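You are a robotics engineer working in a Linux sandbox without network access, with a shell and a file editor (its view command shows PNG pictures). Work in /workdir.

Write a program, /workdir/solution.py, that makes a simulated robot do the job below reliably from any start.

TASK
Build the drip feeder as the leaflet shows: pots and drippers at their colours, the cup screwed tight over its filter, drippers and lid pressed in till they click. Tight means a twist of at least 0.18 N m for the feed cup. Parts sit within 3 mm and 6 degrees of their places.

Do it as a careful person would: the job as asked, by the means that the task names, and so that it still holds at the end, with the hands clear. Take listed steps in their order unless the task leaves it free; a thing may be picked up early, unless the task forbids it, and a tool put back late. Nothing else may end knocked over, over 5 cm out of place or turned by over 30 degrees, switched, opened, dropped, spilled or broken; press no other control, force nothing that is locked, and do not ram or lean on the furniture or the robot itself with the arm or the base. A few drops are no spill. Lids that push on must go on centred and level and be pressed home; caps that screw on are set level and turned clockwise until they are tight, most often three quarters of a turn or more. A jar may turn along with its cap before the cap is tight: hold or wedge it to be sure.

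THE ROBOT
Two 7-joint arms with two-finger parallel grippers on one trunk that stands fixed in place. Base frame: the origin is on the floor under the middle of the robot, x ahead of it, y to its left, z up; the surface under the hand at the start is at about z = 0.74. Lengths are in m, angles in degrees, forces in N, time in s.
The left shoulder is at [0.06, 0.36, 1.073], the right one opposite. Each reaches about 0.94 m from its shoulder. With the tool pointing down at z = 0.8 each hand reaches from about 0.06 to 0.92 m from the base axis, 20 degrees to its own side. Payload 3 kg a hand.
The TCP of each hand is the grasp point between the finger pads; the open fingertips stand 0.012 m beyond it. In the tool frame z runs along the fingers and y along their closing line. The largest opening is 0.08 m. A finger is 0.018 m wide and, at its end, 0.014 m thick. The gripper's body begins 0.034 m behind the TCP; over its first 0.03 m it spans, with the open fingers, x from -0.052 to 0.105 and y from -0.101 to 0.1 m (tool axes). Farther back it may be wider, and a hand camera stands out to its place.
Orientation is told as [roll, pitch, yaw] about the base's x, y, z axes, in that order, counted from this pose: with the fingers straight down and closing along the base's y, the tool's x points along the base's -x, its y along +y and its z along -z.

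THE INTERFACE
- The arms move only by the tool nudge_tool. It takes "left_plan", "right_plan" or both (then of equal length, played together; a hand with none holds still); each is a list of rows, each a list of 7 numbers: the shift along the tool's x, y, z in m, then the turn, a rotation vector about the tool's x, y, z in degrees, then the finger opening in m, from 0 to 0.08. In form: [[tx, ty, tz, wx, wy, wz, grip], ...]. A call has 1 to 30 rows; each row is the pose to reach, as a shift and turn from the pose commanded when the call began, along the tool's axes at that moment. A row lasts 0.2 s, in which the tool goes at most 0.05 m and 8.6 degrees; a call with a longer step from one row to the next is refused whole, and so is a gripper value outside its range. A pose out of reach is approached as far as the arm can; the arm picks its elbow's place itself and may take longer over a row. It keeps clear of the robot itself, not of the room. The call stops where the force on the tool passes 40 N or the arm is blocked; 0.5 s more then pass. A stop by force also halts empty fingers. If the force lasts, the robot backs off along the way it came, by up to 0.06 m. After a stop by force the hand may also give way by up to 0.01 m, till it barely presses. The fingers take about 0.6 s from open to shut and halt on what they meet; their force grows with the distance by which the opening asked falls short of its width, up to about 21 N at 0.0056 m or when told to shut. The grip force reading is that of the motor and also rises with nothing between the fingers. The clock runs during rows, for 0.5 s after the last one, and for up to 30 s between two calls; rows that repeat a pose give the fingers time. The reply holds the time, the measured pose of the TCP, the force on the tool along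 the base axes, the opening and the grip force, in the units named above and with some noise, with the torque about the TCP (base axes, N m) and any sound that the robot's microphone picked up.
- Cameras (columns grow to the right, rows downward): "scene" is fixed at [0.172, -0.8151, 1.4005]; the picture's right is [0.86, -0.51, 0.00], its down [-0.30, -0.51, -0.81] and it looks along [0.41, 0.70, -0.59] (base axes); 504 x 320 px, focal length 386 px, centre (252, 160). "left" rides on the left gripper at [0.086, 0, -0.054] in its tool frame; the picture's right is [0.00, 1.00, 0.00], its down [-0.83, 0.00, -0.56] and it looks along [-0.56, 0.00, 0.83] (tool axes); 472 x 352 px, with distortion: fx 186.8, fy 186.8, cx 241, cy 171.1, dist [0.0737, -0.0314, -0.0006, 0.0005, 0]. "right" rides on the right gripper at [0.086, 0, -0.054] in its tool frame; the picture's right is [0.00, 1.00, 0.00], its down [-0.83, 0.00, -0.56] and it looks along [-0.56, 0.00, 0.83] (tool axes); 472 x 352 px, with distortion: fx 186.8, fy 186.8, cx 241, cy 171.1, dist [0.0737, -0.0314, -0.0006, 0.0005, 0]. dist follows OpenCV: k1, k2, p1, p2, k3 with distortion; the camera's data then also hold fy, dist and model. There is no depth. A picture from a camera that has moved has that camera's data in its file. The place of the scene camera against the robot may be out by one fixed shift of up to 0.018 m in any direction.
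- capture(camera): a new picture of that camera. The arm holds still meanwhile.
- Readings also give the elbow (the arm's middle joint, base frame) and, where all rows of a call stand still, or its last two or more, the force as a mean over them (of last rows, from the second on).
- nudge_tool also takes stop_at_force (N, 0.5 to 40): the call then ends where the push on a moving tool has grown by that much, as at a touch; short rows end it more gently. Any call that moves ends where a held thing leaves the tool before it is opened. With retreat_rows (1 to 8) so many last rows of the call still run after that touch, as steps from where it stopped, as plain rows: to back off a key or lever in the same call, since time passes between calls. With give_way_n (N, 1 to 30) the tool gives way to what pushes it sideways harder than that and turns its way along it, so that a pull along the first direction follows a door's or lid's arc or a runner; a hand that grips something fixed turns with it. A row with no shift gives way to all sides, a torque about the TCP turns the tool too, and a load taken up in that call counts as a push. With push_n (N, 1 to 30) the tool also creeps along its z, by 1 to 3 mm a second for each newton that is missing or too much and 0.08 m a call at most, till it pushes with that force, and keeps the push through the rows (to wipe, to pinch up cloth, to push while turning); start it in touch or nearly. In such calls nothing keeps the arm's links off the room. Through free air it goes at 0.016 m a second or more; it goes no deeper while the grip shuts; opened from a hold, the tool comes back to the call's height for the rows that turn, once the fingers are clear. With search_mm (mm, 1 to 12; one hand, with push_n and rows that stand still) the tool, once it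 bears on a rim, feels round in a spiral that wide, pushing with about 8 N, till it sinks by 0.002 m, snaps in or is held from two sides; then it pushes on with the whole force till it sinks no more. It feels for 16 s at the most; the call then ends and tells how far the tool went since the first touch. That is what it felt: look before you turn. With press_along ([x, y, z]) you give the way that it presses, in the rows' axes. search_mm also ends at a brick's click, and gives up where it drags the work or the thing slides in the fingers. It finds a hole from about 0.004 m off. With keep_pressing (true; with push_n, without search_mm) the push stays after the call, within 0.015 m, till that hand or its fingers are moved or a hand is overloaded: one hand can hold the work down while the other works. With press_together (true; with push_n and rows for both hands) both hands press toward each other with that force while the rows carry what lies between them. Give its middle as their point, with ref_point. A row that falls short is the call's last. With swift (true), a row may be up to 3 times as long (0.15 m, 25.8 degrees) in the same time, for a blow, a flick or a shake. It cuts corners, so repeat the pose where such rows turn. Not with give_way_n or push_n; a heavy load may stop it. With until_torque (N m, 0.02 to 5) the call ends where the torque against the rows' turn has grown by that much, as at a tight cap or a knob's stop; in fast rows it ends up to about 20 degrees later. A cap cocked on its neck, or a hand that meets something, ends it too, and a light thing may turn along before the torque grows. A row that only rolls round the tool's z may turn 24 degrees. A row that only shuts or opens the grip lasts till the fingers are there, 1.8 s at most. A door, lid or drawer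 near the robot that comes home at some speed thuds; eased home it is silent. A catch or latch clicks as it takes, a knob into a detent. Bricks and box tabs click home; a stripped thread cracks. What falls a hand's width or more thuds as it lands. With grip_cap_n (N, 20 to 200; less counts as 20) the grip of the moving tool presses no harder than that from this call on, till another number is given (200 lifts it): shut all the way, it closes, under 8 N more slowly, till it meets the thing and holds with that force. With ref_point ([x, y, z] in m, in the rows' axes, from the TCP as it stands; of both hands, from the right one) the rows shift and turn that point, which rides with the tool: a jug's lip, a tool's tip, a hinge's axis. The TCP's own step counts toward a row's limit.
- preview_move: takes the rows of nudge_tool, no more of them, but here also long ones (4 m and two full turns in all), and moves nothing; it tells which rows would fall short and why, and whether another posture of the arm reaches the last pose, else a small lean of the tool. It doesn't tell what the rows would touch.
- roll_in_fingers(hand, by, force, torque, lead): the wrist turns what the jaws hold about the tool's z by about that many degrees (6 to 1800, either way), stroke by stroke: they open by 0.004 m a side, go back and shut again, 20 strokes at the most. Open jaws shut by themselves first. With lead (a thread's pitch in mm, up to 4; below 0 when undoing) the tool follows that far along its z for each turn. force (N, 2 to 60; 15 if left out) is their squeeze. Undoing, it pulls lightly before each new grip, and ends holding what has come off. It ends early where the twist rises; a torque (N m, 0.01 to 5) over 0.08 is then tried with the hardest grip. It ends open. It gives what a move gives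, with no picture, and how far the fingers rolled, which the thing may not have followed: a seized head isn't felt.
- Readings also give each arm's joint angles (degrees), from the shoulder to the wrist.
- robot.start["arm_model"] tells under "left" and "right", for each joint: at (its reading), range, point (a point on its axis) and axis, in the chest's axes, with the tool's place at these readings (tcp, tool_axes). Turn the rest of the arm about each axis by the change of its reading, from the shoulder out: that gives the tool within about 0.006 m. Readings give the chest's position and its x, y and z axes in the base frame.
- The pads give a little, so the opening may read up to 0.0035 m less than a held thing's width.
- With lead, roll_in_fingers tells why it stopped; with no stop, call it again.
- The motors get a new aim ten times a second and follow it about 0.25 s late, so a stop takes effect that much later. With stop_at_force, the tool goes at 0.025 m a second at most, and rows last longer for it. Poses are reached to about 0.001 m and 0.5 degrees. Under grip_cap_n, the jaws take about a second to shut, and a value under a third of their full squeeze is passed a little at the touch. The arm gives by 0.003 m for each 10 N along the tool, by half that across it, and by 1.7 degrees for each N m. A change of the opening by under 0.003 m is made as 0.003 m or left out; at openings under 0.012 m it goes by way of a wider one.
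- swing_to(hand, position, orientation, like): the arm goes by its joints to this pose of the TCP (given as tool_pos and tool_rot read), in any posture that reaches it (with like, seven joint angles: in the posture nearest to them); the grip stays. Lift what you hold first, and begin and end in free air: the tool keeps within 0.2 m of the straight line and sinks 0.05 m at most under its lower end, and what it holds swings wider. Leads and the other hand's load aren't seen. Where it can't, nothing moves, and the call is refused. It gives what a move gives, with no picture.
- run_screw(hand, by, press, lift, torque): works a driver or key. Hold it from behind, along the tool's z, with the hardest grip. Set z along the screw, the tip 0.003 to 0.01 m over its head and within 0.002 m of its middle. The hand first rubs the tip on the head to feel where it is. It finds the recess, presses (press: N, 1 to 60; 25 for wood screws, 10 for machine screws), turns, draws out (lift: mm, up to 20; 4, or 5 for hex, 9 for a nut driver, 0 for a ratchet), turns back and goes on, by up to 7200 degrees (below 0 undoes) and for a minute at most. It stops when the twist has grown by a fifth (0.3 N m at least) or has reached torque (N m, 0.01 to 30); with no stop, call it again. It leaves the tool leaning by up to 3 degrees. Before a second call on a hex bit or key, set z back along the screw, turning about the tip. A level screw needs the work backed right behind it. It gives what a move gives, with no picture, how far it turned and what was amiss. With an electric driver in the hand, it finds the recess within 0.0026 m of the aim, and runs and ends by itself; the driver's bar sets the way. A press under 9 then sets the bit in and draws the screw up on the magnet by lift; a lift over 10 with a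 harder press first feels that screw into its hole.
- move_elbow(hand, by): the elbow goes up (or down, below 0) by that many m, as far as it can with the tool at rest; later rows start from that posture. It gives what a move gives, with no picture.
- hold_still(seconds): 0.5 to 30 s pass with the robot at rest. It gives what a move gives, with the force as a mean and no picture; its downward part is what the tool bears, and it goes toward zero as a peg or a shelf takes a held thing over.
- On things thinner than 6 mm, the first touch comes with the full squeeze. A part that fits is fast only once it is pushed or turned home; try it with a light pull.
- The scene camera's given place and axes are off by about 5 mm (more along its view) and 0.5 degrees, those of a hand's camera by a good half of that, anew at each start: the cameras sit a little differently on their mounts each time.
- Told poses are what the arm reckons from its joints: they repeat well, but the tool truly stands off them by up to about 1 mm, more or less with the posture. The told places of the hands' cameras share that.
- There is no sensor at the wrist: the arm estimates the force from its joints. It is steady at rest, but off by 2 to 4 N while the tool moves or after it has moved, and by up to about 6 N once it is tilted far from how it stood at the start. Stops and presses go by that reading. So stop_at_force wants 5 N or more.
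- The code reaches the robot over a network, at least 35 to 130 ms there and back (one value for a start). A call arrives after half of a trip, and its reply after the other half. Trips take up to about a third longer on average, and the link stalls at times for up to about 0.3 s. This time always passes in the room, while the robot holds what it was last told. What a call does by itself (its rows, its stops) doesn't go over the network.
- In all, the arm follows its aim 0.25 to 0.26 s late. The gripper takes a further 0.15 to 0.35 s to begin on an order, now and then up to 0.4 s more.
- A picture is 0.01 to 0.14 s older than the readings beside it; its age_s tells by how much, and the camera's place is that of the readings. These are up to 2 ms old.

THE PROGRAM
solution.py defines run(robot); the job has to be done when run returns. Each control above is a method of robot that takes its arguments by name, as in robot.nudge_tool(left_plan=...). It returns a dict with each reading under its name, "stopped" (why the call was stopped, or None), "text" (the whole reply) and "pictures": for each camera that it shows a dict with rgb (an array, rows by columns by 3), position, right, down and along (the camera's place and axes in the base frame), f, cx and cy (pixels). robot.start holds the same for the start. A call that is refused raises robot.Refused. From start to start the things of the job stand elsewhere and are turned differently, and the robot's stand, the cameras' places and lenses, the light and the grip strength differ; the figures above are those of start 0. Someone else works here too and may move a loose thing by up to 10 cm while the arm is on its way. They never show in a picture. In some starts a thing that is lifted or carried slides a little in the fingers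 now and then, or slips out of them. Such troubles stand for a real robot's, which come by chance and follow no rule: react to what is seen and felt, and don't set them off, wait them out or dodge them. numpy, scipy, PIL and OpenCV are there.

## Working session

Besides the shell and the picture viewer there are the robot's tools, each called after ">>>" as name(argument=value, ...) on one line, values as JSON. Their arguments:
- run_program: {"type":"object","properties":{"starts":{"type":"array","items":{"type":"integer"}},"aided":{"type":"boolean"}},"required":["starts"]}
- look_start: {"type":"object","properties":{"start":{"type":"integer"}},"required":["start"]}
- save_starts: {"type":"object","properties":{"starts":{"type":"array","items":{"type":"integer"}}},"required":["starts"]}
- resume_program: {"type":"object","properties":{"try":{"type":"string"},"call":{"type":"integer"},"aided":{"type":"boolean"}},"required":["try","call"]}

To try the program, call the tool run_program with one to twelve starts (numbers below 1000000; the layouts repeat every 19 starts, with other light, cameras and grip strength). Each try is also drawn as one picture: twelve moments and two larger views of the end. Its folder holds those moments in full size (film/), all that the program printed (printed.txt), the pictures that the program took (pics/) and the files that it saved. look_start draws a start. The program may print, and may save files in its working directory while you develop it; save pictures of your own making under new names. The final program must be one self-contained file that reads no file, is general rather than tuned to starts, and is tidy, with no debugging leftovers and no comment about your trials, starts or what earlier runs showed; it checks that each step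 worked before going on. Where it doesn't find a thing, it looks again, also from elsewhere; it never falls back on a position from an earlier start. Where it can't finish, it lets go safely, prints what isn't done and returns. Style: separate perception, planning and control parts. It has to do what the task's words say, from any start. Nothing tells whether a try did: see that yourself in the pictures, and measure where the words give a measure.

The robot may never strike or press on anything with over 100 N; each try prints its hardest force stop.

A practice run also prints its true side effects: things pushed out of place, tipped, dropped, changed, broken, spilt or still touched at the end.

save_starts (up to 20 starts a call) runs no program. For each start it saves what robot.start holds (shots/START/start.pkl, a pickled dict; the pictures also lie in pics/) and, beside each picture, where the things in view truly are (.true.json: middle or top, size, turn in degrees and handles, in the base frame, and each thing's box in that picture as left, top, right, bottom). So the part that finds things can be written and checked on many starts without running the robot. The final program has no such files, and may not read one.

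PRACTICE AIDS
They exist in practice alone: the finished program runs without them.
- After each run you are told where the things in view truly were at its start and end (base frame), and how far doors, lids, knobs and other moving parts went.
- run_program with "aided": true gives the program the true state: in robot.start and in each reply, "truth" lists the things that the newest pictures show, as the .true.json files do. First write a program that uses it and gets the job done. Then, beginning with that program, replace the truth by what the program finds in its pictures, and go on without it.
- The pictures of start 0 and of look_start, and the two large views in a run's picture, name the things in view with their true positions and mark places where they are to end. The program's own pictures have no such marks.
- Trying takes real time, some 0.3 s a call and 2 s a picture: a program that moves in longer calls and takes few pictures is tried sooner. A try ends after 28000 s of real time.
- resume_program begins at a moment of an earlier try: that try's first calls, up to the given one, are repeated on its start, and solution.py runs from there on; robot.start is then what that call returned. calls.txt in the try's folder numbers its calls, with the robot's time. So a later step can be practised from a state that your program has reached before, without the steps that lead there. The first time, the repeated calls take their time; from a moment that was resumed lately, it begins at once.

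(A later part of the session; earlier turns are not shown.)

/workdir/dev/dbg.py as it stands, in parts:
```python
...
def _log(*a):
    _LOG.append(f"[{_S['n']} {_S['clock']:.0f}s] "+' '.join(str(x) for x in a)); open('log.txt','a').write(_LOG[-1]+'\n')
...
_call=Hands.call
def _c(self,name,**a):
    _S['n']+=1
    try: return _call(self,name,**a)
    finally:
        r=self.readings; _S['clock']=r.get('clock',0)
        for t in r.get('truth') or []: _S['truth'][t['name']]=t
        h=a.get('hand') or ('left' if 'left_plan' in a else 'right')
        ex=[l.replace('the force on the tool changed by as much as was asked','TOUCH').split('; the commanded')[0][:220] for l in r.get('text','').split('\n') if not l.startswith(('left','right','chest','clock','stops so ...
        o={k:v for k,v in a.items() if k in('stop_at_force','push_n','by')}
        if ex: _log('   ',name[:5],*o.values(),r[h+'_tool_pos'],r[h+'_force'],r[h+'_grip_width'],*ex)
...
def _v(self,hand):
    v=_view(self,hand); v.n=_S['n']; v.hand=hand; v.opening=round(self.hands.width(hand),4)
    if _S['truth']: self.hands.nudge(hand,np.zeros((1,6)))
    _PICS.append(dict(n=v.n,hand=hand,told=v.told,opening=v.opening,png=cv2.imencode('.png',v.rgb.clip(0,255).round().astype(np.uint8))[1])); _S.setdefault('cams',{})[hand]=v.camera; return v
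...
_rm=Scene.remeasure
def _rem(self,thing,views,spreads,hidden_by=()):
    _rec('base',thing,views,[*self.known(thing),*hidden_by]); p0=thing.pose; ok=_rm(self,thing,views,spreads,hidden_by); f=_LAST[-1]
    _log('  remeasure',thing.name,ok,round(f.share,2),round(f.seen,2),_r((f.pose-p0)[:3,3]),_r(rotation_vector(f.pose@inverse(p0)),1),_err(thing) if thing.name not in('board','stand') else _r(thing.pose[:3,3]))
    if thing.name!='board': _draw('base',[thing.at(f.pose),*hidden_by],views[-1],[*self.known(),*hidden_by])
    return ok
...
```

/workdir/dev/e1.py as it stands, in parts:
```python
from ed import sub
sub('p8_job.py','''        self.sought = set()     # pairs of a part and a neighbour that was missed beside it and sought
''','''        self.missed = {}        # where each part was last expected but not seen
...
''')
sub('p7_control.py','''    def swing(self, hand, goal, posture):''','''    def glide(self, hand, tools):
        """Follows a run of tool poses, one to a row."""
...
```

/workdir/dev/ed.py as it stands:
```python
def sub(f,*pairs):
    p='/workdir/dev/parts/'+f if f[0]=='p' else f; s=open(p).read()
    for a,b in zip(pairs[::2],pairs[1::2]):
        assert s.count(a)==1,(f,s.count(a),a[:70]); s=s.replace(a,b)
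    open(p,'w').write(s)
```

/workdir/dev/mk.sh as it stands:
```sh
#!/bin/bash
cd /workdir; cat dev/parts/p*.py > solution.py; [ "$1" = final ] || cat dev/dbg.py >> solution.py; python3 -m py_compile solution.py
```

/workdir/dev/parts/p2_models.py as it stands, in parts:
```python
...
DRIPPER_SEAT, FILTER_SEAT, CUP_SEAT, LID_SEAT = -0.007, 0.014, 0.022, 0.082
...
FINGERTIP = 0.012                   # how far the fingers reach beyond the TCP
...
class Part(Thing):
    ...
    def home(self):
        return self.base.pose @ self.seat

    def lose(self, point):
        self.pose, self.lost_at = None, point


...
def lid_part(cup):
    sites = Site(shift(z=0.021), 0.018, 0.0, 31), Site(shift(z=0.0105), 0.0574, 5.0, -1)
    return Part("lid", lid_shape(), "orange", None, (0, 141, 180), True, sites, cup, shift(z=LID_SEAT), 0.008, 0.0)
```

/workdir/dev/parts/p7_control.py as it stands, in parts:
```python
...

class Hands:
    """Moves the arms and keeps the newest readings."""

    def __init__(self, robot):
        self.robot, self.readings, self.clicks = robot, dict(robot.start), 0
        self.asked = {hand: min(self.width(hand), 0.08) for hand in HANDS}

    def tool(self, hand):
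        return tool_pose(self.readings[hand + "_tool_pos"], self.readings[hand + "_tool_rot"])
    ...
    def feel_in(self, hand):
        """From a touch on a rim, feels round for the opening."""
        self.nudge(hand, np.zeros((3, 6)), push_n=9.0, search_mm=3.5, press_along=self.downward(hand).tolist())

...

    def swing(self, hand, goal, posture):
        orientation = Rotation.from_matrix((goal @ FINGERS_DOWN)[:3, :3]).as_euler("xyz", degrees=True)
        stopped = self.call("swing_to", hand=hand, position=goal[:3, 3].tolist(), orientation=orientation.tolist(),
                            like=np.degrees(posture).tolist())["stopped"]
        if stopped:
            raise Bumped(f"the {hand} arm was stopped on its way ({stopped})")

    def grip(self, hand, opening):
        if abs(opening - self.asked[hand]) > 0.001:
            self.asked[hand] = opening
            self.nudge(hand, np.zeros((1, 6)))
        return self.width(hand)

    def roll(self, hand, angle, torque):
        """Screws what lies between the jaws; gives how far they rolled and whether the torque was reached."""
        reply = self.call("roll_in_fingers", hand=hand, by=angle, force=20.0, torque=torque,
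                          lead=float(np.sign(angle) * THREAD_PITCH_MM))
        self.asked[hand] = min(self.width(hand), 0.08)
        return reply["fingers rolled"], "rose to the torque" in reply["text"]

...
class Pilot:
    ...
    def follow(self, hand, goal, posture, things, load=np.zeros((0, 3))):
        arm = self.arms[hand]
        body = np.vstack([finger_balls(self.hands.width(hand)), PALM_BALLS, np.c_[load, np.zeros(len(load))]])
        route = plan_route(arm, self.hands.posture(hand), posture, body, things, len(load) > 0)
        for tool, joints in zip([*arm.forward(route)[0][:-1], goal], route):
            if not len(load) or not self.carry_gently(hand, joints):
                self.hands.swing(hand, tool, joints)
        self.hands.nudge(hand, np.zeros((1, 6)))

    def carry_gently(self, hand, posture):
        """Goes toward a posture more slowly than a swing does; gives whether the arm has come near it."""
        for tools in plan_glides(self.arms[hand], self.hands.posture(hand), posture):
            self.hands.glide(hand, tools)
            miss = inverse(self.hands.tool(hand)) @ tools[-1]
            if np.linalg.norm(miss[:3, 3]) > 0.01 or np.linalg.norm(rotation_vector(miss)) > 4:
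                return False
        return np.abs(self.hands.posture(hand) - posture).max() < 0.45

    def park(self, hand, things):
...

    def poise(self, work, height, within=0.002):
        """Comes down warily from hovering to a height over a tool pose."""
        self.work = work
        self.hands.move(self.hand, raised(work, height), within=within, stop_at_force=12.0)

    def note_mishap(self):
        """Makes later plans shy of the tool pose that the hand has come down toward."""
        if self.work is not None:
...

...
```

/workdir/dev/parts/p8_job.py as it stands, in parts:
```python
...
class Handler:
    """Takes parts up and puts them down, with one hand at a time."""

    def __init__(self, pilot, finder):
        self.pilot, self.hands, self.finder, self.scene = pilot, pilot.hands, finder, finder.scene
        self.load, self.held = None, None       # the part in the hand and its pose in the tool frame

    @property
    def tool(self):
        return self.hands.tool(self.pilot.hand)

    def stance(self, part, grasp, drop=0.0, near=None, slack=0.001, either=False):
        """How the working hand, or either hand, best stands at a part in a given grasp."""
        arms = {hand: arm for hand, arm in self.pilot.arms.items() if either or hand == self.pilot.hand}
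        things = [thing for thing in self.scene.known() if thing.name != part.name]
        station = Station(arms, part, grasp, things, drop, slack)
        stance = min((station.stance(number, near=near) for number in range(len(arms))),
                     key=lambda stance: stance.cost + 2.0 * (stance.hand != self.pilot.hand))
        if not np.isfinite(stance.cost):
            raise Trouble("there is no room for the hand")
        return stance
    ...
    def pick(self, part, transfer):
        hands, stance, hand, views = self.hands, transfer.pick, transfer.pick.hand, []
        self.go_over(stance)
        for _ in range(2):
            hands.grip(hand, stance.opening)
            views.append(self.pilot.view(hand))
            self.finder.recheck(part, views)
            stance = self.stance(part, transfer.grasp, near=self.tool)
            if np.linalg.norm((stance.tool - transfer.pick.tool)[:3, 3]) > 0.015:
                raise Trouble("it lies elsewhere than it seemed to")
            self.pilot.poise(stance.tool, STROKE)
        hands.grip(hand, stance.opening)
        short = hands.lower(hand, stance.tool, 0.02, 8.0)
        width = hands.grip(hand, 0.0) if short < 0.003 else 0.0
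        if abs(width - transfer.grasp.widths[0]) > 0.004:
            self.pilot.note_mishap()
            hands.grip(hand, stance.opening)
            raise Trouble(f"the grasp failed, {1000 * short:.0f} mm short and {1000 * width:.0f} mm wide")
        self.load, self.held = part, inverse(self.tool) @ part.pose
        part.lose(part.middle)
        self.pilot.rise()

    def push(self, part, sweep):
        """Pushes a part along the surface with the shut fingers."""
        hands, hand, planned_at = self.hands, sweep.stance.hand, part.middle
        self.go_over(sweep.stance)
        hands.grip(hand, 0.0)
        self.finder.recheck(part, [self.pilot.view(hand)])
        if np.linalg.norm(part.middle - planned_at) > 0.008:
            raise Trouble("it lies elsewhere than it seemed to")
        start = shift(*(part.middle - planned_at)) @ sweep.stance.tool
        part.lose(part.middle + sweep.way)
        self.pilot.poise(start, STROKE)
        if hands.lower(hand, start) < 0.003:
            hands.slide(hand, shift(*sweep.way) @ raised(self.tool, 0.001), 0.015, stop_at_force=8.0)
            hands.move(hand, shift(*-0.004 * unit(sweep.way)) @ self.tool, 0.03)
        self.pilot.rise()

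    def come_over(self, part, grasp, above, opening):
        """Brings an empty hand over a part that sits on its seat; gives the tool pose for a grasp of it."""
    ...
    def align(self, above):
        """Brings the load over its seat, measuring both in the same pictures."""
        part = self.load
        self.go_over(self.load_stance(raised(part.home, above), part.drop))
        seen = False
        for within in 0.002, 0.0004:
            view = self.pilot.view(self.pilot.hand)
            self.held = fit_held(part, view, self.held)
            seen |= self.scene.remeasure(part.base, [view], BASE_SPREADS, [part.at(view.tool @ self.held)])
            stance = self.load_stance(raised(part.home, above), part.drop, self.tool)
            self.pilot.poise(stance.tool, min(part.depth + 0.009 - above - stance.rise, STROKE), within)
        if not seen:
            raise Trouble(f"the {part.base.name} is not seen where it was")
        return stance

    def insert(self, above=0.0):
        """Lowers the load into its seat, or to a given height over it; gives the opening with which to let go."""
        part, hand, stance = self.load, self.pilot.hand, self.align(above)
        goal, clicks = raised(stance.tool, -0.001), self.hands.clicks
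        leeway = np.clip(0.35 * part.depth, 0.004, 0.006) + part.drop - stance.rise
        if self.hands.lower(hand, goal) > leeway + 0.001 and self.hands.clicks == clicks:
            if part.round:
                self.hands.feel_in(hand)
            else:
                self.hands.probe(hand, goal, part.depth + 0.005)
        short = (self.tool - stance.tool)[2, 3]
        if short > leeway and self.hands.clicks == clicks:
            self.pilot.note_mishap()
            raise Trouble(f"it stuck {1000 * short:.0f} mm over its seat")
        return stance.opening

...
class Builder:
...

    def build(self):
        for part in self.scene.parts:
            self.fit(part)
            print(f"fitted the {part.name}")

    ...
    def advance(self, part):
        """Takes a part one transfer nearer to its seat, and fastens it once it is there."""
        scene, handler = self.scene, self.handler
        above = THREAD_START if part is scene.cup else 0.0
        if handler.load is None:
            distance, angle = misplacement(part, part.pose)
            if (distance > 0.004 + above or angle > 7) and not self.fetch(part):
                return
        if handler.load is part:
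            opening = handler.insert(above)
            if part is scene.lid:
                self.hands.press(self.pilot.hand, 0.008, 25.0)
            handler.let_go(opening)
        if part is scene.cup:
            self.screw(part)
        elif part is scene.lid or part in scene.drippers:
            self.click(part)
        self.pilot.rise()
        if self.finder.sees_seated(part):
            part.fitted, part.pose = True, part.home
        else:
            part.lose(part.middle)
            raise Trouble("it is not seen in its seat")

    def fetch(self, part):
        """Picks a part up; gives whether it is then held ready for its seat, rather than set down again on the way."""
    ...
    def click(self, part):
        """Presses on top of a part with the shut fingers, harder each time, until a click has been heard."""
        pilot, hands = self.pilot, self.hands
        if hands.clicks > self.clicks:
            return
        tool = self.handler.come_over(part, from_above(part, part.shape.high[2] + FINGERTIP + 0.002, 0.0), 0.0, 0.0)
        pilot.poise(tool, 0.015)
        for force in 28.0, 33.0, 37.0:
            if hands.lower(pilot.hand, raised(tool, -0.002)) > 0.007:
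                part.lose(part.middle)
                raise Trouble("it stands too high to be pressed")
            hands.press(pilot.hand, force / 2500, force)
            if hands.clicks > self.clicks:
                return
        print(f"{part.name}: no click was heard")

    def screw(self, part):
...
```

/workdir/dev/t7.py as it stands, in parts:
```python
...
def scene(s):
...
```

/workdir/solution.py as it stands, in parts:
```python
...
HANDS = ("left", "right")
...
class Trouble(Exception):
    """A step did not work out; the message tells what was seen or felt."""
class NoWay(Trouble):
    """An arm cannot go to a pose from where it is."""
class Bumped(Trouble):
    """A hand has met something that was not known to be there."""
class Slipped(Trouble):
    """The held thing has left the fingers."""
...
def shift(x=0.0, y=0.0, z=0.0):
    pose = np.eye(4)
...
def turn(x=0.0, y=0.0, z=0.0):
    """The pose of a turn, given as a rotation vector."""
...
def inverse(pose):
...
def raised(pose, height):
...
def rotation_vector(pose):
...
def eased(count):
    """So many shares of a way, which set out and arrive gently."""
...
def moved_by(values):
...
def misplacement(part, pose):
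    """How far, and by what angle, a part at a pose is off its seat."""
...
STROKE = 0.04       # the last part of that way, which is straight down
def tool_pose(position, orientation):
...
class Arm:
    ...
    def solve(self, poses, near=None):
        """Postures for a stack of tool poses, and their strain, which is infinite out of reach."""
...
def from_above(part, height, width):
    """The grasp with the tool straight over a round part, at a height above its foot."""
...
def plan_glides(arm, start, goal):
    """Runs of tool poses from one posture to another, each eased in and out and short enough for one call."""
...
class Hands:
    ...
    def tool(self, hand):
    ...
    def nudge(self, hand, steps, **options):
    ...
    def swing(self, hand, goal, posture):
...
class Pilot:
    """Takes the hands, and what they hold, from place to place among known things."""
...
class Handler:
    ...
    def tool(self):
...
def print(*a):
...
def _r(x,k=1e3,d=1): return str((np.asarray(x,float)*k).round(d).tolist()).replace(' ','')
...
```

```bash
cd /workdir; for r in 023_start59 023_start63 022_start56 023_start61; do echo "== $r"; awk '/fitted the yellow pot/{f=1} /fitted the rail/{f=0} f' runs/$r/log.txt | grep -v "remeasure board\|carry True\|settle" | awk '/PLAN/{print} /held rail/{f=1} f' | sed 's/stopped in row [0-9]* (\w* hand)://' | cut -d' ' -f3- | cut -c1-120 | head -48; done
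```

```text
== 023_start59
PLAN rail left c5.0 tilt20 lean20 w16/30 final=True 3.5s
  held rail shares [0.46,0.6] d [2.0,-0.8,-1.5] [0.7,-0.0,0.4] 
  remeasure stand True 0.67 0.2 [2.2,0.6,-0.8] [-0.1,0.2,-0.4] [698.2,-2.6,772.9]
      slide miss [0.4,0.3,0.2] [0.17,0.16,0.01] 12.0
  held rail shares [0.6,0.59] d [0.0,-0.0,-0.1] [0.0,0.1,-0.0] 
  remeasure stand True 0.61 0.25 [1.3,-7.5,-1.8] [-0.7,0.3,-0.3] [698.1,-1.8,773.1]
      slide miss [-0.4,-0.2,-0.1] [0.2,-0.09,0.05] 12.0
      slide miss [1.0,0.2,0.3] [-0.4,-0.18,0.08] 12.0
      slide miss [-0.7,-0.1,-0.3] [0.4,-0.09,0.05] 12.0
      slide miss [0.1,0.3,-0.2] [-0.2,-0.18,0.08] 12.0
    nudge 7.0 [0.6982, 0.0535, 0.8891] [1.0, 1.9, 0.9] 0.0148  TOUCH
    nudge 12.0 [0.6984, 0.0539, 0.8888] [1.8, 1.0, 0.4] 0.0148  TOUCH
      slide miss [-0.1,-0.3,-0.9] [-0.0,-0.0,-0.0]
      slide miss [0.2,-0.4,0.5] [-0.1,0.0,-0.09]
      slide miss [0.2,-0.2,-0.0] [0.3,0.29,0.31]
    nudge 7.0 [0.7005, 0.0535, 0.8899] [1.7, 1.5, 0.0] 0.0148  TOUCH
    nudge 12.0 [0.7, 0.0533, 0.8895] [-0.5, 1.9, 1.3] 0.0148  TOUCH
      slide miss [0.2,-0.3,-0.4] [-0.0,-0.19,0.07]
      slide miss [0.2,-0.1,-0.0] [0.0,-0.28,-0.18]
    nudge 7.0 [0.6972, 0.0535, 0.8883] [0.7, 0.7, 0.5] 0.0148  TOUCH
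    nudge 12.0 [0.6975, 0.0537, 0.8882] [0.9, 3.2, 0.2] 0.0148  TOUCH
      slide miss [-0.7,-0.8,-0.3] [0.1,-0.0,0.0]
      slide miss [-0.2,0.1,-0.1] [0.1,0.19,0.35]
    nudge 7.0 [0.6984, 0.0557, 0.8863] [-0.3, 3.6, -1.8] 0.0148  TOUCH
    nudge 12.0 [0.6975, 0.0558, 0.8807] [0.7, 3.5, 0.4] 0.0148  TOUCH
      slide miss [0.8,-1.4,-0.1] [-0.0,-0.28,-0.4]
      slide miss [0.7,2.1,0.2] [-0.2,-0.09,-0.35]
      slide miss [0.2,0.5,0.8] [0.0,0.0,0.21]
      slide miss [0.4,0.1,0.5] [-0.1,-0.09,0.25]
      slide miss [0.1,0.2,-0.4] [-0.2,-0.09,0.25]
    nudge 7.0 [0.6977, 0.051, 0.8858] [0.8, 2.2, -1.1] 0.0148  TOUCH
    nudge 12.0 [0.6975, 0.0512, 0.8843] [1.0, 0.9, 0.1] 0.0148  TOUCH
      slide miss [0.3,-0.1,-0.3] [-0.0,-0.0,0.0]
      slide miss [-0.0,-0.3,0.4] [-0.2,-0.18,-0.52]
    nudge 7.0 [0.7021, 0.0525, 0.8904] [0.4, 0.6, 0.0] 0.0148  TOUCH
    nudge 12.0 [0.702, 0.0524, 0.8904] [1.2, 0.7, -0.1] 0.0148  TOUCH
      slide miss [0.6,0.7,-0.3] [0.4,-0.19,0.27]
      slide miss [0.2,-0.2,-0.0] [0.0,0.1,0.18]
    nudge 7.0 [0.6959, 0.0526, 0.8808] [5.1, 0.1, 0.7] 0.0148  TOUCH
      slide miss [1.2,0.0,4.8] [0.0,-0.37,-0.05] 12.0
      slide miss [-2.7,-0.3,-5.1] [0.5,0.66,-0.03]
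      slide miss [0.1,0.4,0.2] [-0.0,0.0,-0.0]
      slide miss [-0.3,0.6,-0.3] [-0.0,0.0,-0.0]
  seated rail True 0.81 0.75 [-0.4,-2.4,0.1] 0.6 
== 023_start63
PLAN rail left c2.8 tilt20 lean20 w16/30 final=True 2.3s
PLAN rail right c6.3 tilt18 lean18 w16/30 final=True 2.4s
PLAN rail right c5.9 tilt18 lean18 w16/30 final=True 2.6s
  held rail shares [0.64,0.65] d [0.9,0.2,0.6] [-0.5,0.5,0.0] 
  remeasure stand True 0.76 0.48 [-1.7,4.3,-0.5] [0.2,-0.2,0.2] [698.1,52.3,773.4]
      slide miss [0.3,-0.2,-0.3] [-0.41,-0.14,-0.07] 12.0
  held rail shares [0.71,0.71] d [0.1,0.0,0.1] [-0.2,0.3,-0.0] 
  remeasure stand True 0.89 0.62 [-0.5,0.1,-0.3] [-0.1,-0.2,-0.3] [697.7,52.4,773.2]
      slide miss [0.6,-0.0,0.9] [0.08,-0.06,0.07] 12.0
      slide miss [-0.9,0.1,-0.6] [0.08,-0.06,0.07] 12.0
      slide miss [0.8,-0.0,0.2] [0.08,-0.06,0.07] 12.0
      slide miss [-0.9,-0.4,-0.1] [0.08,-0.06,0.07] 12.0
    nudge 7.0 [0.6943, -0.0002, 0.8827] [1.2, -0.6, 1.2] 0.0149  TOUCH
      slide miss [-0.2,0.3,5.3] [-0.03,-0.25,-0.1] 12.0
      slide miss [0.2,-0.2,-6.6] [-0.2,0.11,0.08]
      slide miss [0.7,0.7,1.0] [-0.11,-0.19,0.03]
      slide miss [-0.0,-0.7,0.3] [0.18,-0.07,-0.13]
      slide miss [-0.0,-0.7,0.3] [0.18,-0.07,-0.13]
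      slide miss [-0.2,0.5,-0.3] [-0.3,0.25,0.43]
      slide miss [0.7,-0.2,0.3] [-0.02,-0.06,-0.13]
    nudge 7.0 [0.6965, -0.0, 0.8916] [1.1, -0.5, 1.1] 0.0149  TOUCH
    nudge 12.0 [0.6968, -0.0003, 0.8908] [0.3, -0.3, 0.3] 0.0149  TOUCH
      slide miss [0.5,0.5,0.6] [-0.0,0.0,-0.0]
      slide miss [-0.0,-0.0,-0.2] [-0.02,-0.06,-0.13]
    nudge 7.0 [0.6942, -0.0006, 0.8904] [0.0, 0.1, 0.4] 0.0149  TOUCH
    nudge 12.0 [0.6941, -0.0004, 0.8867] [4.9, 0.1, -0.6] 0.0149  TOUCH
      slide miss [-1.2,0.0,0.9] [-0.07,0.79,-0.02]
      slide miss [0.3,0.3,-0.0] [-0.22,-0.14,-0.21]
    nudge 7.0 [0.6957, 0.001, 0.8907] [1.5, -1.7, -0.5] 0.0149  TOUCH
    nudge 12.0 [0.6952, 0.0008, 0.8902] [1.8, -1.5, 0.2] 0.0149  TOUCH
      slide miss [0.2,0.5,-0.0] [-0.0,-0.0,0.0]
      slide miss [-0.0,0.2,-0.1] [-0.02,-0.15,-0.11]
    nudge 7.0 [0.6948, -0.0011, 0.8813] [1.2, -0.2, 0.2] 0.0149  TOUCH
      slide miss [-0.4,1.7,4.0] [0.27,-0.46,0.23] 12.0
      slide miss [0.2,-0.5,-4.9] [0.02,0.4,0.04]
      slide miss [0.3,-0.9,0.8] [-0.5,-0.08,-0.08]
      slide miss [0.3,0.3,0.5] [0.3,0.23,-0.37]
      slide miss [-0.4,-0.0,-0.4] [-0.02,-0.15,0.29]
      slide miss [-0.4,0.1,-0.4] [0.08,-0.06,-0.03]
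      slide miss [0.2,-0.6,0.5] [-0.02,-0.15,-0.21]
    nudge 7.0 [0.6994, -0.0005, 0.8931] [1.4, -1.2, -0.8] 0.0149  TOUCH
    nudge 12.0 [0.6989, -0.0011, 0.8916] [1.3, -1.2, -0.2] 0.0149  TOUCH
      slide miss [0.7,0.9,0.8] [0.1,-0.0,-0.0]
      slide miss [0.9,-0.2,-0.4] [-0.32,-0.24,0.3]
      slide miss [-0.5,-0.7,0.6] [-0.21,0.15,-0.16]
      slide miss [-0.1,-0.0,0.1] [0.09,0.14,-0.16]
    nudge 7.0 [0.6911, -0.0003, 0.8939] [1.4, 0.7, 1.4] 0.0149  TOUCH
    nudge 12.0 [0.6924, -0.0014, 0.8841] [-0.2, 0.4, 1.5] 0.0149  TOUCH
== 022_start56
PLAN rail left c0.0 tilt0 lean0 w16/30 final=True 4.6s
  held rail shares [0.49,0.53] d [-2.5,-0.1,0.6] [-0.1,-1.1,0.0] ERR[5.5,-1.9,0.2] tilt 0.6/1
  remeasure stand True 0.84 0.32 [2.5,0.9,-0.6] [0.1,0.3,-0.1] [600.5,48.6,773.0]
      slide miss [0.4,0.1,0.8] [0.1,-0.16,0.05]
  held rail shares [0.52,0.53] d [-1.1,-0.0,0.2] [-0.1,1.7,-0.3] ERR[3.6,-1.7,-0.2] tilt 2.1/4
  remeasure stand True 0.75 0.27 [0.9,-0.6,0.1] [0.0,-0.0,-0.1] [601.4,48.0,773.1]
      slide miss [-0.7,0.1,-0.7] [-0.04,0.1,0.1]
      slide miss [0.7,0.1,-0.2] [-0.04,0.1,0.1]
      slide miss [-0.4,-0.3,0.5] [-0.04,0.0,-0.4]
    nudge 7.0 [0.6326, 0.0479, 0.8833] [0.5, -0.1, -1.0] 0.0148  TOUCH
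    nudge 12.0 [0.6319, 0.0482, 0.8799] [-0.1, 0.6, -0.6] 0.0148  TOUCH
      slide miss [-0.5,-0.1,0.1] [-0.3,-0.3,0.5]
      slide miss [0.3,0.1,0.2] [0.06,-0.0,0.0]
    nudge 7.0 [0.6346, 0.0472, 0.8808] [0.5, -0.5, 0.3] 0.0148  TOUCH
      slide miss [0.0,0.1,4.4] [-0.03,0.5,-0.4] 12.0
      slide miss [-0.2,0.2,-4.2] [-0.0,-0.4,0.2]
      slide miss [-0.4,-0.1,0.3] [-0.0,-0.4,0.2]
      slide miss [0.1,-0.6,-0.1] [-0.03,0.1,-0.2]
      slide miss [-0.3,0.2,-0.1] [-0.04,0.1,0.3]
      slide miss [1.4,0.8,3.9] [-0.24,-0.1,0.0] 7.0
      slide miss [-1.2,-0.7,-3.6] [0.3,0.3,-0.2]
      slide miss [0.4,0.0,-0.3] [-0.0,-0.1,0.3]
      slide miss [0.1,0.2,0.5] [0.07,0.2,-0.2]
      slide miss [-0.3,0.0,-0.9] [-0.14,-0.1,0.2]
      slide miss [-0.1,-0.1,0.2] [-0.14,-0.1,0.2]
    nudge 7.0 [0.6325, 0.0489, 0.8783] [0.1, 0.3, 1.2] 0.0148  TOUCH
      slide miss [-0.1,-0.7,3.6] [-0.04,-0.4,-0.2] 12.0
      slide miss [0.0,1.1,-4.0] [-0.1,0.4,0.2]
      slide miss [0.4,-0.6,-0.3] [0.3,-0.0,0.2]
      slide miss [-0.2,0.8,0.5] [-0.14,-0.1,0.0]
      slide miss [0.5,-0.1,-0.1] [-0.14,-0.1,0.0]
      slide miss [-0.1,-0.9,-0.4] [-0.14,-0.1,0.0]
    nudge 7.0 [0.632, 0.0472, 0.8786] [0.7, 1.5, 1.2] 0.0148  TOUCH
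      slide miss [0.1,1.5,4.3] [-0.03,0.3,-0.2] 12.0
      slide miss [-0.6,-1.8,-4.5] [-0.0,-0.4,0.0]
      slide miss [0.2,-0.1,0.1] [0.0,0.2,0.0]
      slide miss [-0.2,0.1,-0.3] [-0.04,-0.2,0.3]
    nudge 7.0 [0.6365, 0.0476, 0.88] [0.4, -1.5, 0.3] 0.0148  TOUCH
      slide miss [0.9,0.0,4.6] [-0.13,0.6,0.1] 12.0
      slide miss [-0.5,0.0,-4.3] [0.1,-0.5,-0.0]
      slide miss [-0.7,0.0,0.0] [0.1,-0.5,-0.0]
      slide miss [0.2,-0.1,0.1] [-0.04,0.1,0.1]
    nudge 7.0 [0.6289, 0.0481, 0.8797] [0.7, -0.2, 1.1] 0.0148  TOUCH
      slide miss [1.0,-0.3,5.0] [-0.24,-0.1,-0.2] 12.0
      slide miss [-1.7,-0.4,-5.5] [0.3,0.3,-0.0]
      slide miss [0.1,-0.7,0.2] [0.0,-0.0,-0.0]
      slide miss [0.0,0.3,-0.1] [0.0,-0.0,-0.0]
  seated rail True 0.69 0.77 [-0.6,0.8,-0.0] 0.2 ERR[4.0,-2.4,0.3] tilt 0.5/1
== 023_start61
PLAN rail right c5.7 tilt18 lean18 w16/30 final=True 2.1s
  held rail shares [0.61,0.64] d [1.0,0.3,-0.5] [-0.5,-0.1,-0.0] 
  remeasure stand True 0.54 0.27 [1.0,0.0,0.0] [-0.1,-0.0,-0.9] [748.7,-98.1,773.1]
      slide miss [0.7,0.0,0.5] [0.03,-0.26,-0.08] 12.0
  held rail shares [0.63,0.64] d [0.2,0.1,-0.1] [-0.2,0.1,0.0] 
  remeasure stand True 0.92 0.64 [0.1,-0.1,0.3] [0.0,-0.1,0.0] [748.8,-98.1,773.4]
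      slide miss [-0.7,0.3,-0.7] [-0.14,0.03,-0.04] 12.0
      slide miss [0.7,-0.2,-0.1] [-0.14,0.03,-0.04] 12.0
      slide miss [-0.8,0.3,0.4] [-0.14,0.03,-0.04] 12.0
      slide miss [0.6,-0.3,0.3] [0.48,-0.24,-0.09] 12.0
    nudge 7.0 [0.7465, -0.1342, 0.8872] [-1.7, 0.5, 0.1] 0.0152  TOUCH
    nudge 12.0 [0.7461, -0.134, 0.887] [-2.9, -2.3, 0.1] 0.0152  TOUCH
      slide miss [0.8,0.9,-0.7] [0.0,-0.1,-0.12]
      slide miss [0.2,-0.2,-0.0] [-0.34,0.22,-0.0]
    nudge 7.0 [0.7479, -0.1345, 0.8884] [-1.0, -0.4, 0.0] 0.0152  TOUCH
    nudge 12.0 [0.7478, -0.1333, 0.8886] [-0.8, 1.2, 0.4] 0.0152  TOUCH
      slide miss [0.9,0.2,0.1] [0.1,-0.09,-0.02]
      slide miss [-0.3,0.5,0.4] [-0.23,-0.17,0.03]
      slide miss [0.2,-0.5,-0.2] [-0.23,-0.17,0.03]
      slide miss [-0.1,0.6,-0.6] [0.16,0.14,0.08]
      slide miss [0.3,-0.5,0.2] [0.16,0.14,0.08]
      slide miss [0.6,-1.6,1.0] [0.27,-0.15,-0.07] 7.0
      slide miss [0.1,-1.0,-0.2] [0.0,-0.0,0.0]
      slide miss [-0.5,0.6,0.3] [0.0,-0.0,0.0]
  seated rail True 0.82 0.75 [-0.1,-0.8,-0.2] 0.6 
```

```bash
cd /workdir; cat > dev/expC.py <<'EOF'


def run(robot):
    pilot=Pilot(robot); H=pilot.hands; hand='right'; arm=pilot.arms[hand]
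    for pos,rot in (((0.70,-0.1,0.98),(0,0,20)),((0.55,-0.15,0.95),(0,-18,-60))):
        goal=tool_pose(pos,rot); q=arm.solve(goal[None])[0][0]
        H.swing(hand,goal,q); H.nudge(hand,np.zeros((3,6)))
        R=goal[:3,:3]
        def show(tag):
            t=H.tool(hand); _b.print(tag,_r((t-goal)[:3,3]),_r(rotation_vector(t@inverse(goal)),1,2),H.readings[hand+'_force'])
        def rows(*pts): H.nudge(hand,[np.r_[R.T@np.array(p[:3])*1e-3,R.T@np.array([0,0,p[3] if len(p)>3 else 0])] for p in pts])
        show('start')
        for k in range(3): rows((0,0,0),(0,0,0)); show('still')
        for k in range(4): rows((0,0,3),(0,0,6),(0,0,6),(0,0,4),(0,0,2),(0,0,0),(0,0,0)); show('updown')
        for k in range(6): rows((.3,0,3),(.3,0,6),(.3,0,6),(.3,0,4),(.3,0,2),(.3,0,0),(.3,0,0)); show('updown x+.3')
        for k in range(6): rows((-.3,0,0),(-.3,0,0),(-.3,0,0)); show('x-.3')
        for k in range(6): rows((0,0,0,.2),(0,0,0,.2),(0,0,0,.2)); show('yaw+.2')
        for k in range(6): rows((0,0,0,-.2),(0,0,0,-.2),(0,0,0,-.2)); show('yaw-.2')
        for k in range(6): rows((0,0,-1.5),(0,0,-1.5),(0,0,-1.5)); show('z-1.5')
EOF
dev/mk.sh; cat dev/expC.py >> solution.py
```

```text
(no output)
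```

>>> run_program(starts=[57], aided=true)

```text
start 57: the program crashed; ended at 54 s after 40 calls; force stops 0; side effects: none; picture: runs/024_start57/film.png
truly, at the start (base frame, m): red seedling pot middle [0.517, -0.384, 0.787], turned 25.0 degrees; green seedling pot middle [0.58, 0.111, 0.787], turned -153.0 degrees; yellow seedling pot middle [0.562, 0.278, 0.765], turned -143.0 degrees; blue feed rail middle [0.753, -0.15, 0.766], turned -90.0 degrees; feed filter middle [0.632, 0.204, 0.764], turned -119.0 degrees; red dripper middle [0.657, 0.118, 0.757], turned -177.0 degrees; green dripper middle [0.494, -0.455, 0.748], turned -144.0 degrees; yellow dripper middle [0.614, -0.342, 0.757], turned 127.0 degrees; feed cup middle [0.675, -0.473, 0.794], turned 149.0 degrees; orange cup lid middle [0.764, 0.103, 0.763], turned 28.0 degrees; feeder stand middle [0.607, -0.15, 0.807], turned -90.0 degrees; feeder board middle [0.66, -0.15, 0.756], turned -90.0 degrees
truly, at the end (base frame, m): red seedling pot middle [0.517, -0.384, 0.787], turned 25.0 degrees; green seedling pot middle [0.58, 0.111, 0.787], turned -153.0 degrees; yellow seedling pot middle [0.562, 0.278, 0.765], turned -143.0 degrees; blue feed rail middle [0.753, -0.15, 0.766], turned -90.0 degrees; feed filter middle [0.632, 0.204, 0.764], turned -119.0 degrees; red dripper middle [0.657, 0.118, 0.757], turned -177.0 degrees; green dripper middle [0.494, -0.455, 0.748], turned -144.0 degrees; yellow dripper middle [0.614, -0.342, 0.757], turned 127.0 degrees; feed cup middle [0.675, -0.473, 0.794], turned 149.0 degrees; orange cup lid middle [0.764, 0.103, 0.763], turned 28.0 degrees; feeder stand middle [0.607, -0.15, 0.807], turned -90.0 degrees; feeder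 board middle [0.66, -0.15, 0.756], turned -90.0 degrees; feeder leaflet middle [0.929, 0.14, 0.873], turned -89.0 degrees
[-0.13,0.06,-0.1] [0.7, 0.2, -1.5]
x-.3 [1.8,0.3,0.3] [-0.13,0.06,-0.1] [0.7, 0.2, -1.4]
x-.3 [0.9,-0.3,0.3] [-0.13,0.06,-0.1] [1.0, 0.3, -2.0]
x-.3 [0.9,-0.3,0.3] [-0.13,0.06,-0.1] [1.0, 0.3, -2.1]
x-.3 [0.9,-0.3,0.3] [-0.13,0.06,-0.1] [1.0, 0.3, -2.0]
x-.3 [0.1,-0.1,0.0] [-0.13,0.06,-0.1] [1.0, -0.5, -0.2]
yaw+.2 [0.0,-0.1,0.0] [-0.13,0.06,-0.1] [1.0, -0.5, -0.1]
yaw+.2 [0.0,-0.1,0.0] [-0.13,0.06,0.4] [1.1, -0.6, -0.3]
yaw+.2 [0.0,-0.1,0.0] [-0.13,0.06,0.4] [1.1, -0.5, -0.3]
yaw+.2 [0.0,-0.1,0.0] [-0.13,0.06,0.9] [1.9, -0.9, 0.3]
yaw+.2 [0.0,-0.1,0.0] [-0.13,0.06,0.9] [2.0, -0.8, 0.3]
yaw+.2 [0.0,-0.1,0.0] [-0.13,0.06,0.9] [2.0, -0.9, 0.2]
yaw-.2 [0.0,-0.1,0.0] [-0.13,0.06,0.9] [2.0, -0.8, 0.2]
yaw-.2 [0.0,-0.1,0.0] [-0.13,0.06,0.9] [2.0, -0.8, 0.2]
yaw-.2 [0.0,-0.1,0.0] [-0.13,0.06,0.9] [2.0, -0.9, 0.2]
yaw-.2 [0.0,-0.1,0.0] [-0.13,0.06,0.4] [1.8, 0.1, 0.6]
yaw-.2 [0.0,-0.1,0.0] [-0.13,0.06,0.4] [1.7, 0.1, 0.6]
yaw-.2 [0.0,-0.1,0.1] [-0.13,0.06,-0.1] [1.4, -0.3, -0.5]
z-1.5 [0.1,-0.3,-1.4] [-0.13,0.06,-0.1] [1.2, 0.1, -0.1]
z-1.5 [0.1,-0.3,-3.4] [-0.13,0.06,-0.1] [0.0, -0.1, 0.4]
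z-1.5 [0.1,-0.2,-4.3] [-0.13,0.06,-0.1] [0.0, 0.0, 0.7]
z-1.5 [0.2,0.0,-5.7] [-0.13,0.06,-0.1] [-0.3, 1.0, 0.5]
z-1.5 [0.3,-0.1,-7.7] [-0.13,0.06,-0.1] [-1.3, 1.5, 0.4]
z-1.5 [0.2,-0.2,-9.1] [-0.13,0.06,-0.1] [-1.5, 0.8, 1.5]
Traceback (most recent call last):
  File "solution.py", line 2199, in run
    H.swing(hand,goal,q); H.nudge(hand,np.zeros((3,6)))
    ~~~~~~~^^^^^^^^^^^^^
  File "solution.py", line 2168, in _swg
    try: _sw(self,hand,goal,posture)
         ~~~^^^^^^^^^^^^^^^^^^^^^^^^
  File "solution.py", line 1529, in swing
    stopped = self.call("swing_to", hand=hand, position=goal[:3, 3].tolist(), orientation=orientation.tolist(),
              ~~~~~~~~~^^^^^^^^^^^^^^^^^^^^^^^^^^^^^^^^^^^^^^^^^^^^^^^^^^^^^^^^^^^^^^^^^^^^^^^^^^^^^^^^^^^^^^^^
  File "solution.py", line 2095, in _c
    try: return _call(self,name,**a)
                ~~~~~^^^^^^^^^^^^^^^
  File "solution.py", line 1456, in call
    raise NoWay(f"{name} was refused: {refusal}") from None
<run_path>.NoWay: swing_to was refused: it found no way there; nothing moved
```

```bash
cd /workdir; head -22 runs/024_start57/printed.txt
```

```text
start [-0.1,0.0,0.0] [-0.13,0.06,-0.1] [1.0, 1.4, 0.8]
still [-0.1,0.0,0.0] [-0.13,0.06,-0.1] [1.0, 1.3, 0.8]
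still [-0.1,0.0,0.0] [-0.13,0.06,-0.1] [1.0, 1.3, 0.8]
still [-0.1,0.0,0.0] [-0.13,0.06,-0.1] [1.0, 1.3, 0.8]
updown [0.0,0.0,-0.2] [-0.13,0.06,-0.1] [1.4, -1.3, -1.2]
updown [0.1,0.1,0.0] [-0.13,0.06,-0.1] [0.2, 0.8, 1.0]
updown [0.2,0.1,-0.2] [-0.13,0.06,-0.1] [-1.0, 1.1, 0.9]
updown [0.2,0.1,0.1] [-0.13,0.06,-0.1] [-0.5, 1.1, 0.1]
updown x+.3 [0.2,0.2,0.0] [-0.13,0.06,-0.1] [0.0, 0.1, -0.6]
updown x+.3 [0.3,0.2,0.4] [-0.13,0.06,-0.1] [0.4, 1.0, -0.3]
updown x+.3 [0.7,0.0,-0.1] [-0.13,0.06,-0.1] [0.6, 1.9, -0.8]
updown x+.3 [1.4,0.1,0.1] [-0.13,0.06,-0.1] [0.4, 2.8, 0.9]
updown x+.3 [1.5,0.1,0.0] [-0.13,0.06,-0.1] [1.5, 1.5, 0.0]
updown x+.3 [1.7,0.2,0.1] [-0.13,0.06,-0.1] [0.7, 0.1, -1.4]
x-.3 [1.8,0.3,0.3] [-0.13,0.06,-0.1] [0.7, 0.2, -1.5]
x-.3 [1.8,0.3,0.3] [-0.13,0.06,-0.1] [0.7, 0.2, -1.4]
x-.3 [0.9,-0.3,0.3] [-0.13,0.06,-0.1] [1.0, 0.3, -2.0]
x-.3 [0.9,-0.3,0.3] [-0.13,0.06,-0.1] [1.0, 0.3, -2.1]
x-.3 [0.9,-0.3,0.3] [-0.13,0.06,-0.1] [1.0, 0.3, -2.0]
x-.3 [0.1,-0.1,0.0] [-0.13,0.06,-0.1] [1.0, -0.5, -0.2]
yaw+.2 [0.0,-0.1,0.0] [-0.13,0.06,-0.1] [1.0, -0.5, -0.1]
yaw+.2 [0.0,-0.1,0.0] [-0.13,0.06,0.4] [1.1, -0.6, -0.3]
```

```bash
cd /workdir/dev; cat > e_.py <<'EOF'
from ed import sub
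import re
s=open('parts/p7_control.py').read()
a=s.index('class Hands:'); b=s.index('    def swing(self')
s=s[:a]+'''PROBES = [turn(z=bearing)[:3, 0] * radius for radius, bearings in (
    (0.0, [0]), (0.0016, [180, 0, 120, 300, 240, 60]), (0.003, range(180, 540, 30))) for bearing in bearings]


class Hands:
    """Moves the arms and keeps the newest readings, and the poses that the tools are told to hold."""

    def __init__(self, robot):
        self.robot, self.readings, self.clicks = robot, dict(robot.start), 0
        self.asked = {hand: min(self.width(hand), 0.08) for hand in HANDS}
        self.aims = {hand: self.tool(hand) for hand in HANDS}

    def tool(self, hand):
        return tool_pose(self.readings[hand + "_tool_pos"], self.readings[hand + "_tool_rot"])

    def posture(self, hand):
        return np.radians(self.readings[hand + "_joint angles"])

    def width(self, hand):
        return self.readings[hand + "_grip_width"]

    def call(self, name, mover, aim, **arguments):
        """Runs a control that leaves a hand aiming at a pose, or else, as after any stop, at where it has come to."""
        try:
            reply = getattr(self.robot, name)(**arguments)
        except self.robot.Refused as refusal:
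            raise NoWay(f"{name} was refused: {refusal}") from None
        self.readings.update(reply)
        self.aims[mover] = self.tool(mover) if aim is None or reply["stopped"] else aim
        self.clicks += any(line.startswith("heard") and ("snap" in line or "click" in line)
                           for line in reply["text"].splitlines())
        if "left the tool" in (reply["stopped"] or ""):
            raise Slipped("it slipped out of the fingers")
        return reply

    def nudge(self, hand, tools, **options):
        """Follows a run of tool poses, one to a row; gives why it was stopped, if it was."""
        rows = [[*step[:3, 3].tolist(), *rotation_vector(step).tolist(), float(self.asked[hand])]
                for step in inverse(self.aims[hand]) @ np.array(tools)]
        return self.call("nudge_tool", hand, tools[-1], **{hand + "_plan": rows}, **options)["stopped"]

    def pause(self, hand):
        self.nudge(hand, [self.aims[hand]])

    def slide(self, hand, goal, speed, **options):
        """Goes straight to a pose, easing in and out, and settles there; gives why it was stopped, if it was."""
        step = inverse(self.aims[hand]) @ goal
        step = np.r_[step[:3, 3], rotation_vector(step)]
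        length = max(np.linalg.norm(step[:3]) / (0.2 * speed), np.linalg.norm(step[3:]) / 4.0)
        shares = [*eased(int(np.clip(np.ceil(length), 1, 28))), 1, 1]
        return self.nudge(hand, [self.aims[hand] @ moved_by(share * step) for share in shares], **options)

    def move(self, hand, goal, speed=0.08, **options):
        """Slides to a pose through free air; a light touch that does not come again was the arm's own friction."""
        stops = 0
        for _ in range(3):
            stops += bool(self.slide(hand, goal, speed, **options))
            miss = np.linalg.norm(self.tool(hand)[:3, 3] - goal[:3, 3])
            if miss < 0.0015:
                return
            if stops > bool(options):
                raise Bumped(f"the {hand} hand was stopped {1000 * miss:.0f} mm short")
            self.aims[hand] = self.tool(hand)
        if miss > 0.005:
            raise Trouble(f"the {hand} hand ended {1000 * miss:.0f} mm short")

    def lower(self, hand, goal, speed=0.014, force=7.0):
        """Slides down to a pose, or to a touch that resists a firmer push too; gives how far above the tool stayed."""
        for pace, push in (speed, force), (0.005, force + 5.0):
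            stopped = self.slide(hand, goal, pace, stop_at_force=push)
            short = (self.tool(hand) - goal)[2, 3]
            if not stopped or short < 0.003:
                break
        return short

    def press(self, hand, force):
        """Bears slowly down, through the arm's give, with at most about that force, and eases off again."""
        if not self.slide(hand, raised(self.tool(hand), -force / ARM_STIFFNESS), 0.004, stop_at_force=force):
            self.slide(hand, self.tool(hand), 0.03)

    def probe(self, hand, tool):
        """Dips lightly past a rim, at places round a tool pose, to find the opening; gives the shift to it."""
        shorts = []
        for offset in PROBES:
            shorts.append(self.dip(hand, shift(*offset) @ tool, bool(shorts)))
            if shorts[-1] < 0.0013 or np.ptp(shorts) > 0.0022:
                break
        best = shift(*PROBES[np.argmin(shorts)])
        if min(shorts) < shorts[-1]:
            self.dip(hand, best @ tool, True)
        return best

    def dip(self, hand, tool, hop):
        """Goes a little under a tool pose, if need be with a hop to over it; gives how far above the tool stayed."""
        goal, over = raised(tool, -0.0035), raised(tool, 0.005)
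        if hop:
            self.nudge(hand, [raised(self.aims[hand], (over - self.aims[hand])[2, 3])] * 3 + [over] * 2)
        self.slide(hand, goal, 0.01)
        return (self.tool(hand) - goal)[2, 3]

    def wiggle(self, hand, way):
        """Rocks to and fro along a way, while bearing lightly down."""
        tool, shares = raised(self.tool(hand), -0.003), np.sin(np.linspace(0, 4 * np.pi, 25)) * np.linspace(0.5, 1, 25)
        self.nudge(hand, [shift(*share * way) @ tool for share in shares])

    def glide(self, hand, tools):
        """Follows a run of tool poses through free air; gives whether the tool has kept to it."""
        stopped = self.nudge(hand, tools)
        if stopped:
            raise Bumped(f"the {hand} arm was stopped on its way ({stopped})")
        miss = inverse(self.tool(hand)) @ tools[-1]
        if np.linalg.norm(miss[:3, 3]) < 0.003 and np.linalg.norm(rotation_vector(miss)) < 2:
            return True
        self.aims[hand] = self.tool(hand)
        return False

'''+s[b:]
open('parts/p7_control.py','w').write(s)
sub('p7_control.py','''self.call("swing_to", hand=hand, position=goal[:3, 3].tolist(), orientation=orientation.tolist(),
                            like=np.degrees(posture).tolist())["stopped"]''','''self.call("swing_to", hand, goal, hand=hand, position=goal[:3, 3].tolist(),
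                            orientation=orientation.tolist(), like=np.degrees(posture).tolist())["stopped"]''',
'''            self.asked[hand] = opening
            self.nudge(hand, np.zeros((1, 6)))
''','''            self.asked[hand] = opening
            self.pause(hand)
''',
'self.call("roll_in_fingers", hand=hand,','self.call("roll_in_fingers", hand, None, hand=hand,',
'''        self.hands.nudge(hand, np.zeros((1, 6)))
''','''        self.hands.pause(hand)
''',
'''        for tools in plan_glides(self.arms[hand], self.hands.posture(hand), posture):
            self.hands.glide(hand, tools)
            miss = inverse(self.hands.tool(hand)) @ tools[-1]
            if np.linalg.norm(miss[:3, 3]) > 0.01 or np.linalg.norm(rotation_vector(miss)) > 4:
                return False
        return np.abs(self.hands.posture(hand) - posture).max() < 0.45
''','''        glides = plan_glides(self.arms[hand], self.hands.posture(hand), posture)
        return (all(self.hands.glide(hand, tools) for tools in glides)
                and np.abs(self.hands.posture(hand) - posture).max() < 0.45)
''',
'''    def poise(self, work, height, within=0.002):''','''    def poise(self, work, height):''',
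'within=within, stop_at_force','stop_at_force',
'''PROBES = [''','''ARM_STIFFNESS = 2200.0      # in N/m, along the tool
PROBES = [''')
sub('p2_models.py','cup, shift(z=LID_SEAT), 0.008, 0.0)','cup, shift(z=LID_SEAT), 0.006, 0.0)')
sub('p8_job.py','''        for within in 0.002, 0.0004:
''','''        for _ in range(2):
''',', STROKE), within)',', STROKE))',
'''        goal, clicks = raised(stance.tool, -0.001), self.hands.clicks
        leeway = np.clip(0.35 * part.depth, 0.004, 0.006) + part.drop - stance.rise
        if self.hands.lower(hand, goal) > leeway + 0.001 and self.hands.clicks == clicks:
            if part.round:
                self.hands.feel_in(hand)
            else:
                self.hands.probe(hand, goal, part.depth + 0.005)
        short = (self.tool - stance.tool)[2, 3]
        if short > leeway and self.hands.clicks == clicks:
            self.pilot.note_mishap()
''','''        goal = self.hands.probe(hand, raised(stance.tool, part.depth - above - stance.rise)) @ stance.tool
        short = self.hands.lower(hand, raised(goal, -0.001))
        if part is self.scene.rail and short > 0.003:       # one of its ends may rest on top of its peg
            self.hands.wiggle(hand, 0.0025 * part.home[:3, 0])
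            short = self.hands.lower(hand, raised(goal, -0.001))
        if short > 0.007 + part.drop - stance.rise:
            self.pilot.note_mishap()
''',
'''            distance, angle = misplacement(part, part.pose)
            if (distance > 0.004 + above or angle > 7) and not self.fetch(part):
                return
''','''            distance, angle = misplacement(part, part.pose)
            placed = distance < 0.004 + above and angle < 7 and (part is not scene.lid or self.clicked)
            if not placed and not self.fetch(part):
                return
''',
'''                self.hands.press(self.pilot.hand, 0.008, 25.0)
''','''                self.press_home()
''',
'''        elif part is scene.lid or part in scene.drippers:
            self.click(part)
''','''        elif part in scene.drippers and not self.clicked:
            self.click(part)
''',
'''        """Presses on top of a part with the shut fingers, harder each time, until a click has been heard."""
        pilot, hands = self.pilot, self.hands
        if hands.clicks > self.clicks:
            return
        tool = self.handler.come_over(part, from_above(part, part.shape.high[2] + FINGERTIP + 0.002, 0.0), 0.0, 0.0)
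        pilot.poise(tool, 0.015)
        for force in 28.0, 33.0, 37.0:
            if hands.lower(pilot.hand, raised(tool, -0.002)) > 0.007:
                part.lose(part.middle)
                raise Trouble("it stands too high to be pressed")
            hands.press(pilot.hand, force / 2500, force)
            if hands.clicks > self.clicks:
                return
        print(f"{part.name}: no click was heard")
''','''        """Presses a part home with the shut fingers on its top."""
        tool = self.handler.come_over(part, from_above(part, part.shape.high[2] + FINGERTIP + 0.002, 0.0), 0.0, 0.0)
        self.pilot.poise(tool, 0.015)
        if self.hands.lower(self.pilot.hand, raised(tool, -0.002)) > 0.007:
            part.lose(part.middle)
            raise Trouble("it stands too high to be pressed")
        self.press_home()

    def press_home(self):
        """Presses down, harder each time, until a click has been heard."""
        for force in 26.0, 30.0, 33.0:
            if not self.clicked:
                self.hands.press(self.pilot.hand, force)
        if not self.clicked:
            self.pilot.note_mishap()
            raise Trouble("no click was heard")
''',
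'''    def build(self):
''','''    @property
    def clicked(self):
        return self.hands.clicks > self.clicks

    def build(self):
''')
sub('/workdir/dev/dbg.py','''def _c(self,name,**a):
    _S['n']+=1
    try: return _call(self,name,**a)''','''def _c(self,name,mover,aim,**a):
    _S['n']+=1
    try: return _call(self,name,mover,aim,**a)''',"self.hands.nudge(hand,np.zeros((1,6)))","self.hands.pause(hand)",
"ok=_rm(self,thing,views,spreads,hidden_by); f=_LAST[-1]","ok=_rm(self,thing,views,spreads,hidden_by); f=_LAST[-1] if _LAST[-1].share>_LAST[-2].share+.02 else _LAST[-2]")
open('/workdir/dev/dbg.py','a').write('''_dp=Hands.dip
def _dip(self,hand,tool,hop):
    s=_dp(self,hand,tool,hop); _log('    dip',_r(tool[:3,3]),_r(s)); return s
Hands.dip=_dip
_wg=Hands.wiggle
def _wig(self,hand,way):
    t=self.tool(hand); _wg(self,hand,way); _log('    wiggle',_r((self.tool(hand)-t)[:3,3]))
Hands.wiggle=_wig
_gl=Hands.glide
def _gli(self,hand,tools):
    ok=_gl(self,hand,tools)
    if not ok: _log('    glide off',_r((self.tool(hand)-tools[-1])[:3,3]),_r(rotation_vector(self.tool(hand)@inverse(tools[-1])),1))
    return ok
Hands.glide=_gli
''')
EOF
python3 e_.py && ./mk.sh; grep -n "np.zeros((1, 6))\|within=\|downward\|feel_in" ../solution.py; grep -h "fell short\|out of reach\|falls short" ../runs/02*/log.txt | cut -c1-250 | head -5
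```

```text
(no output)
```

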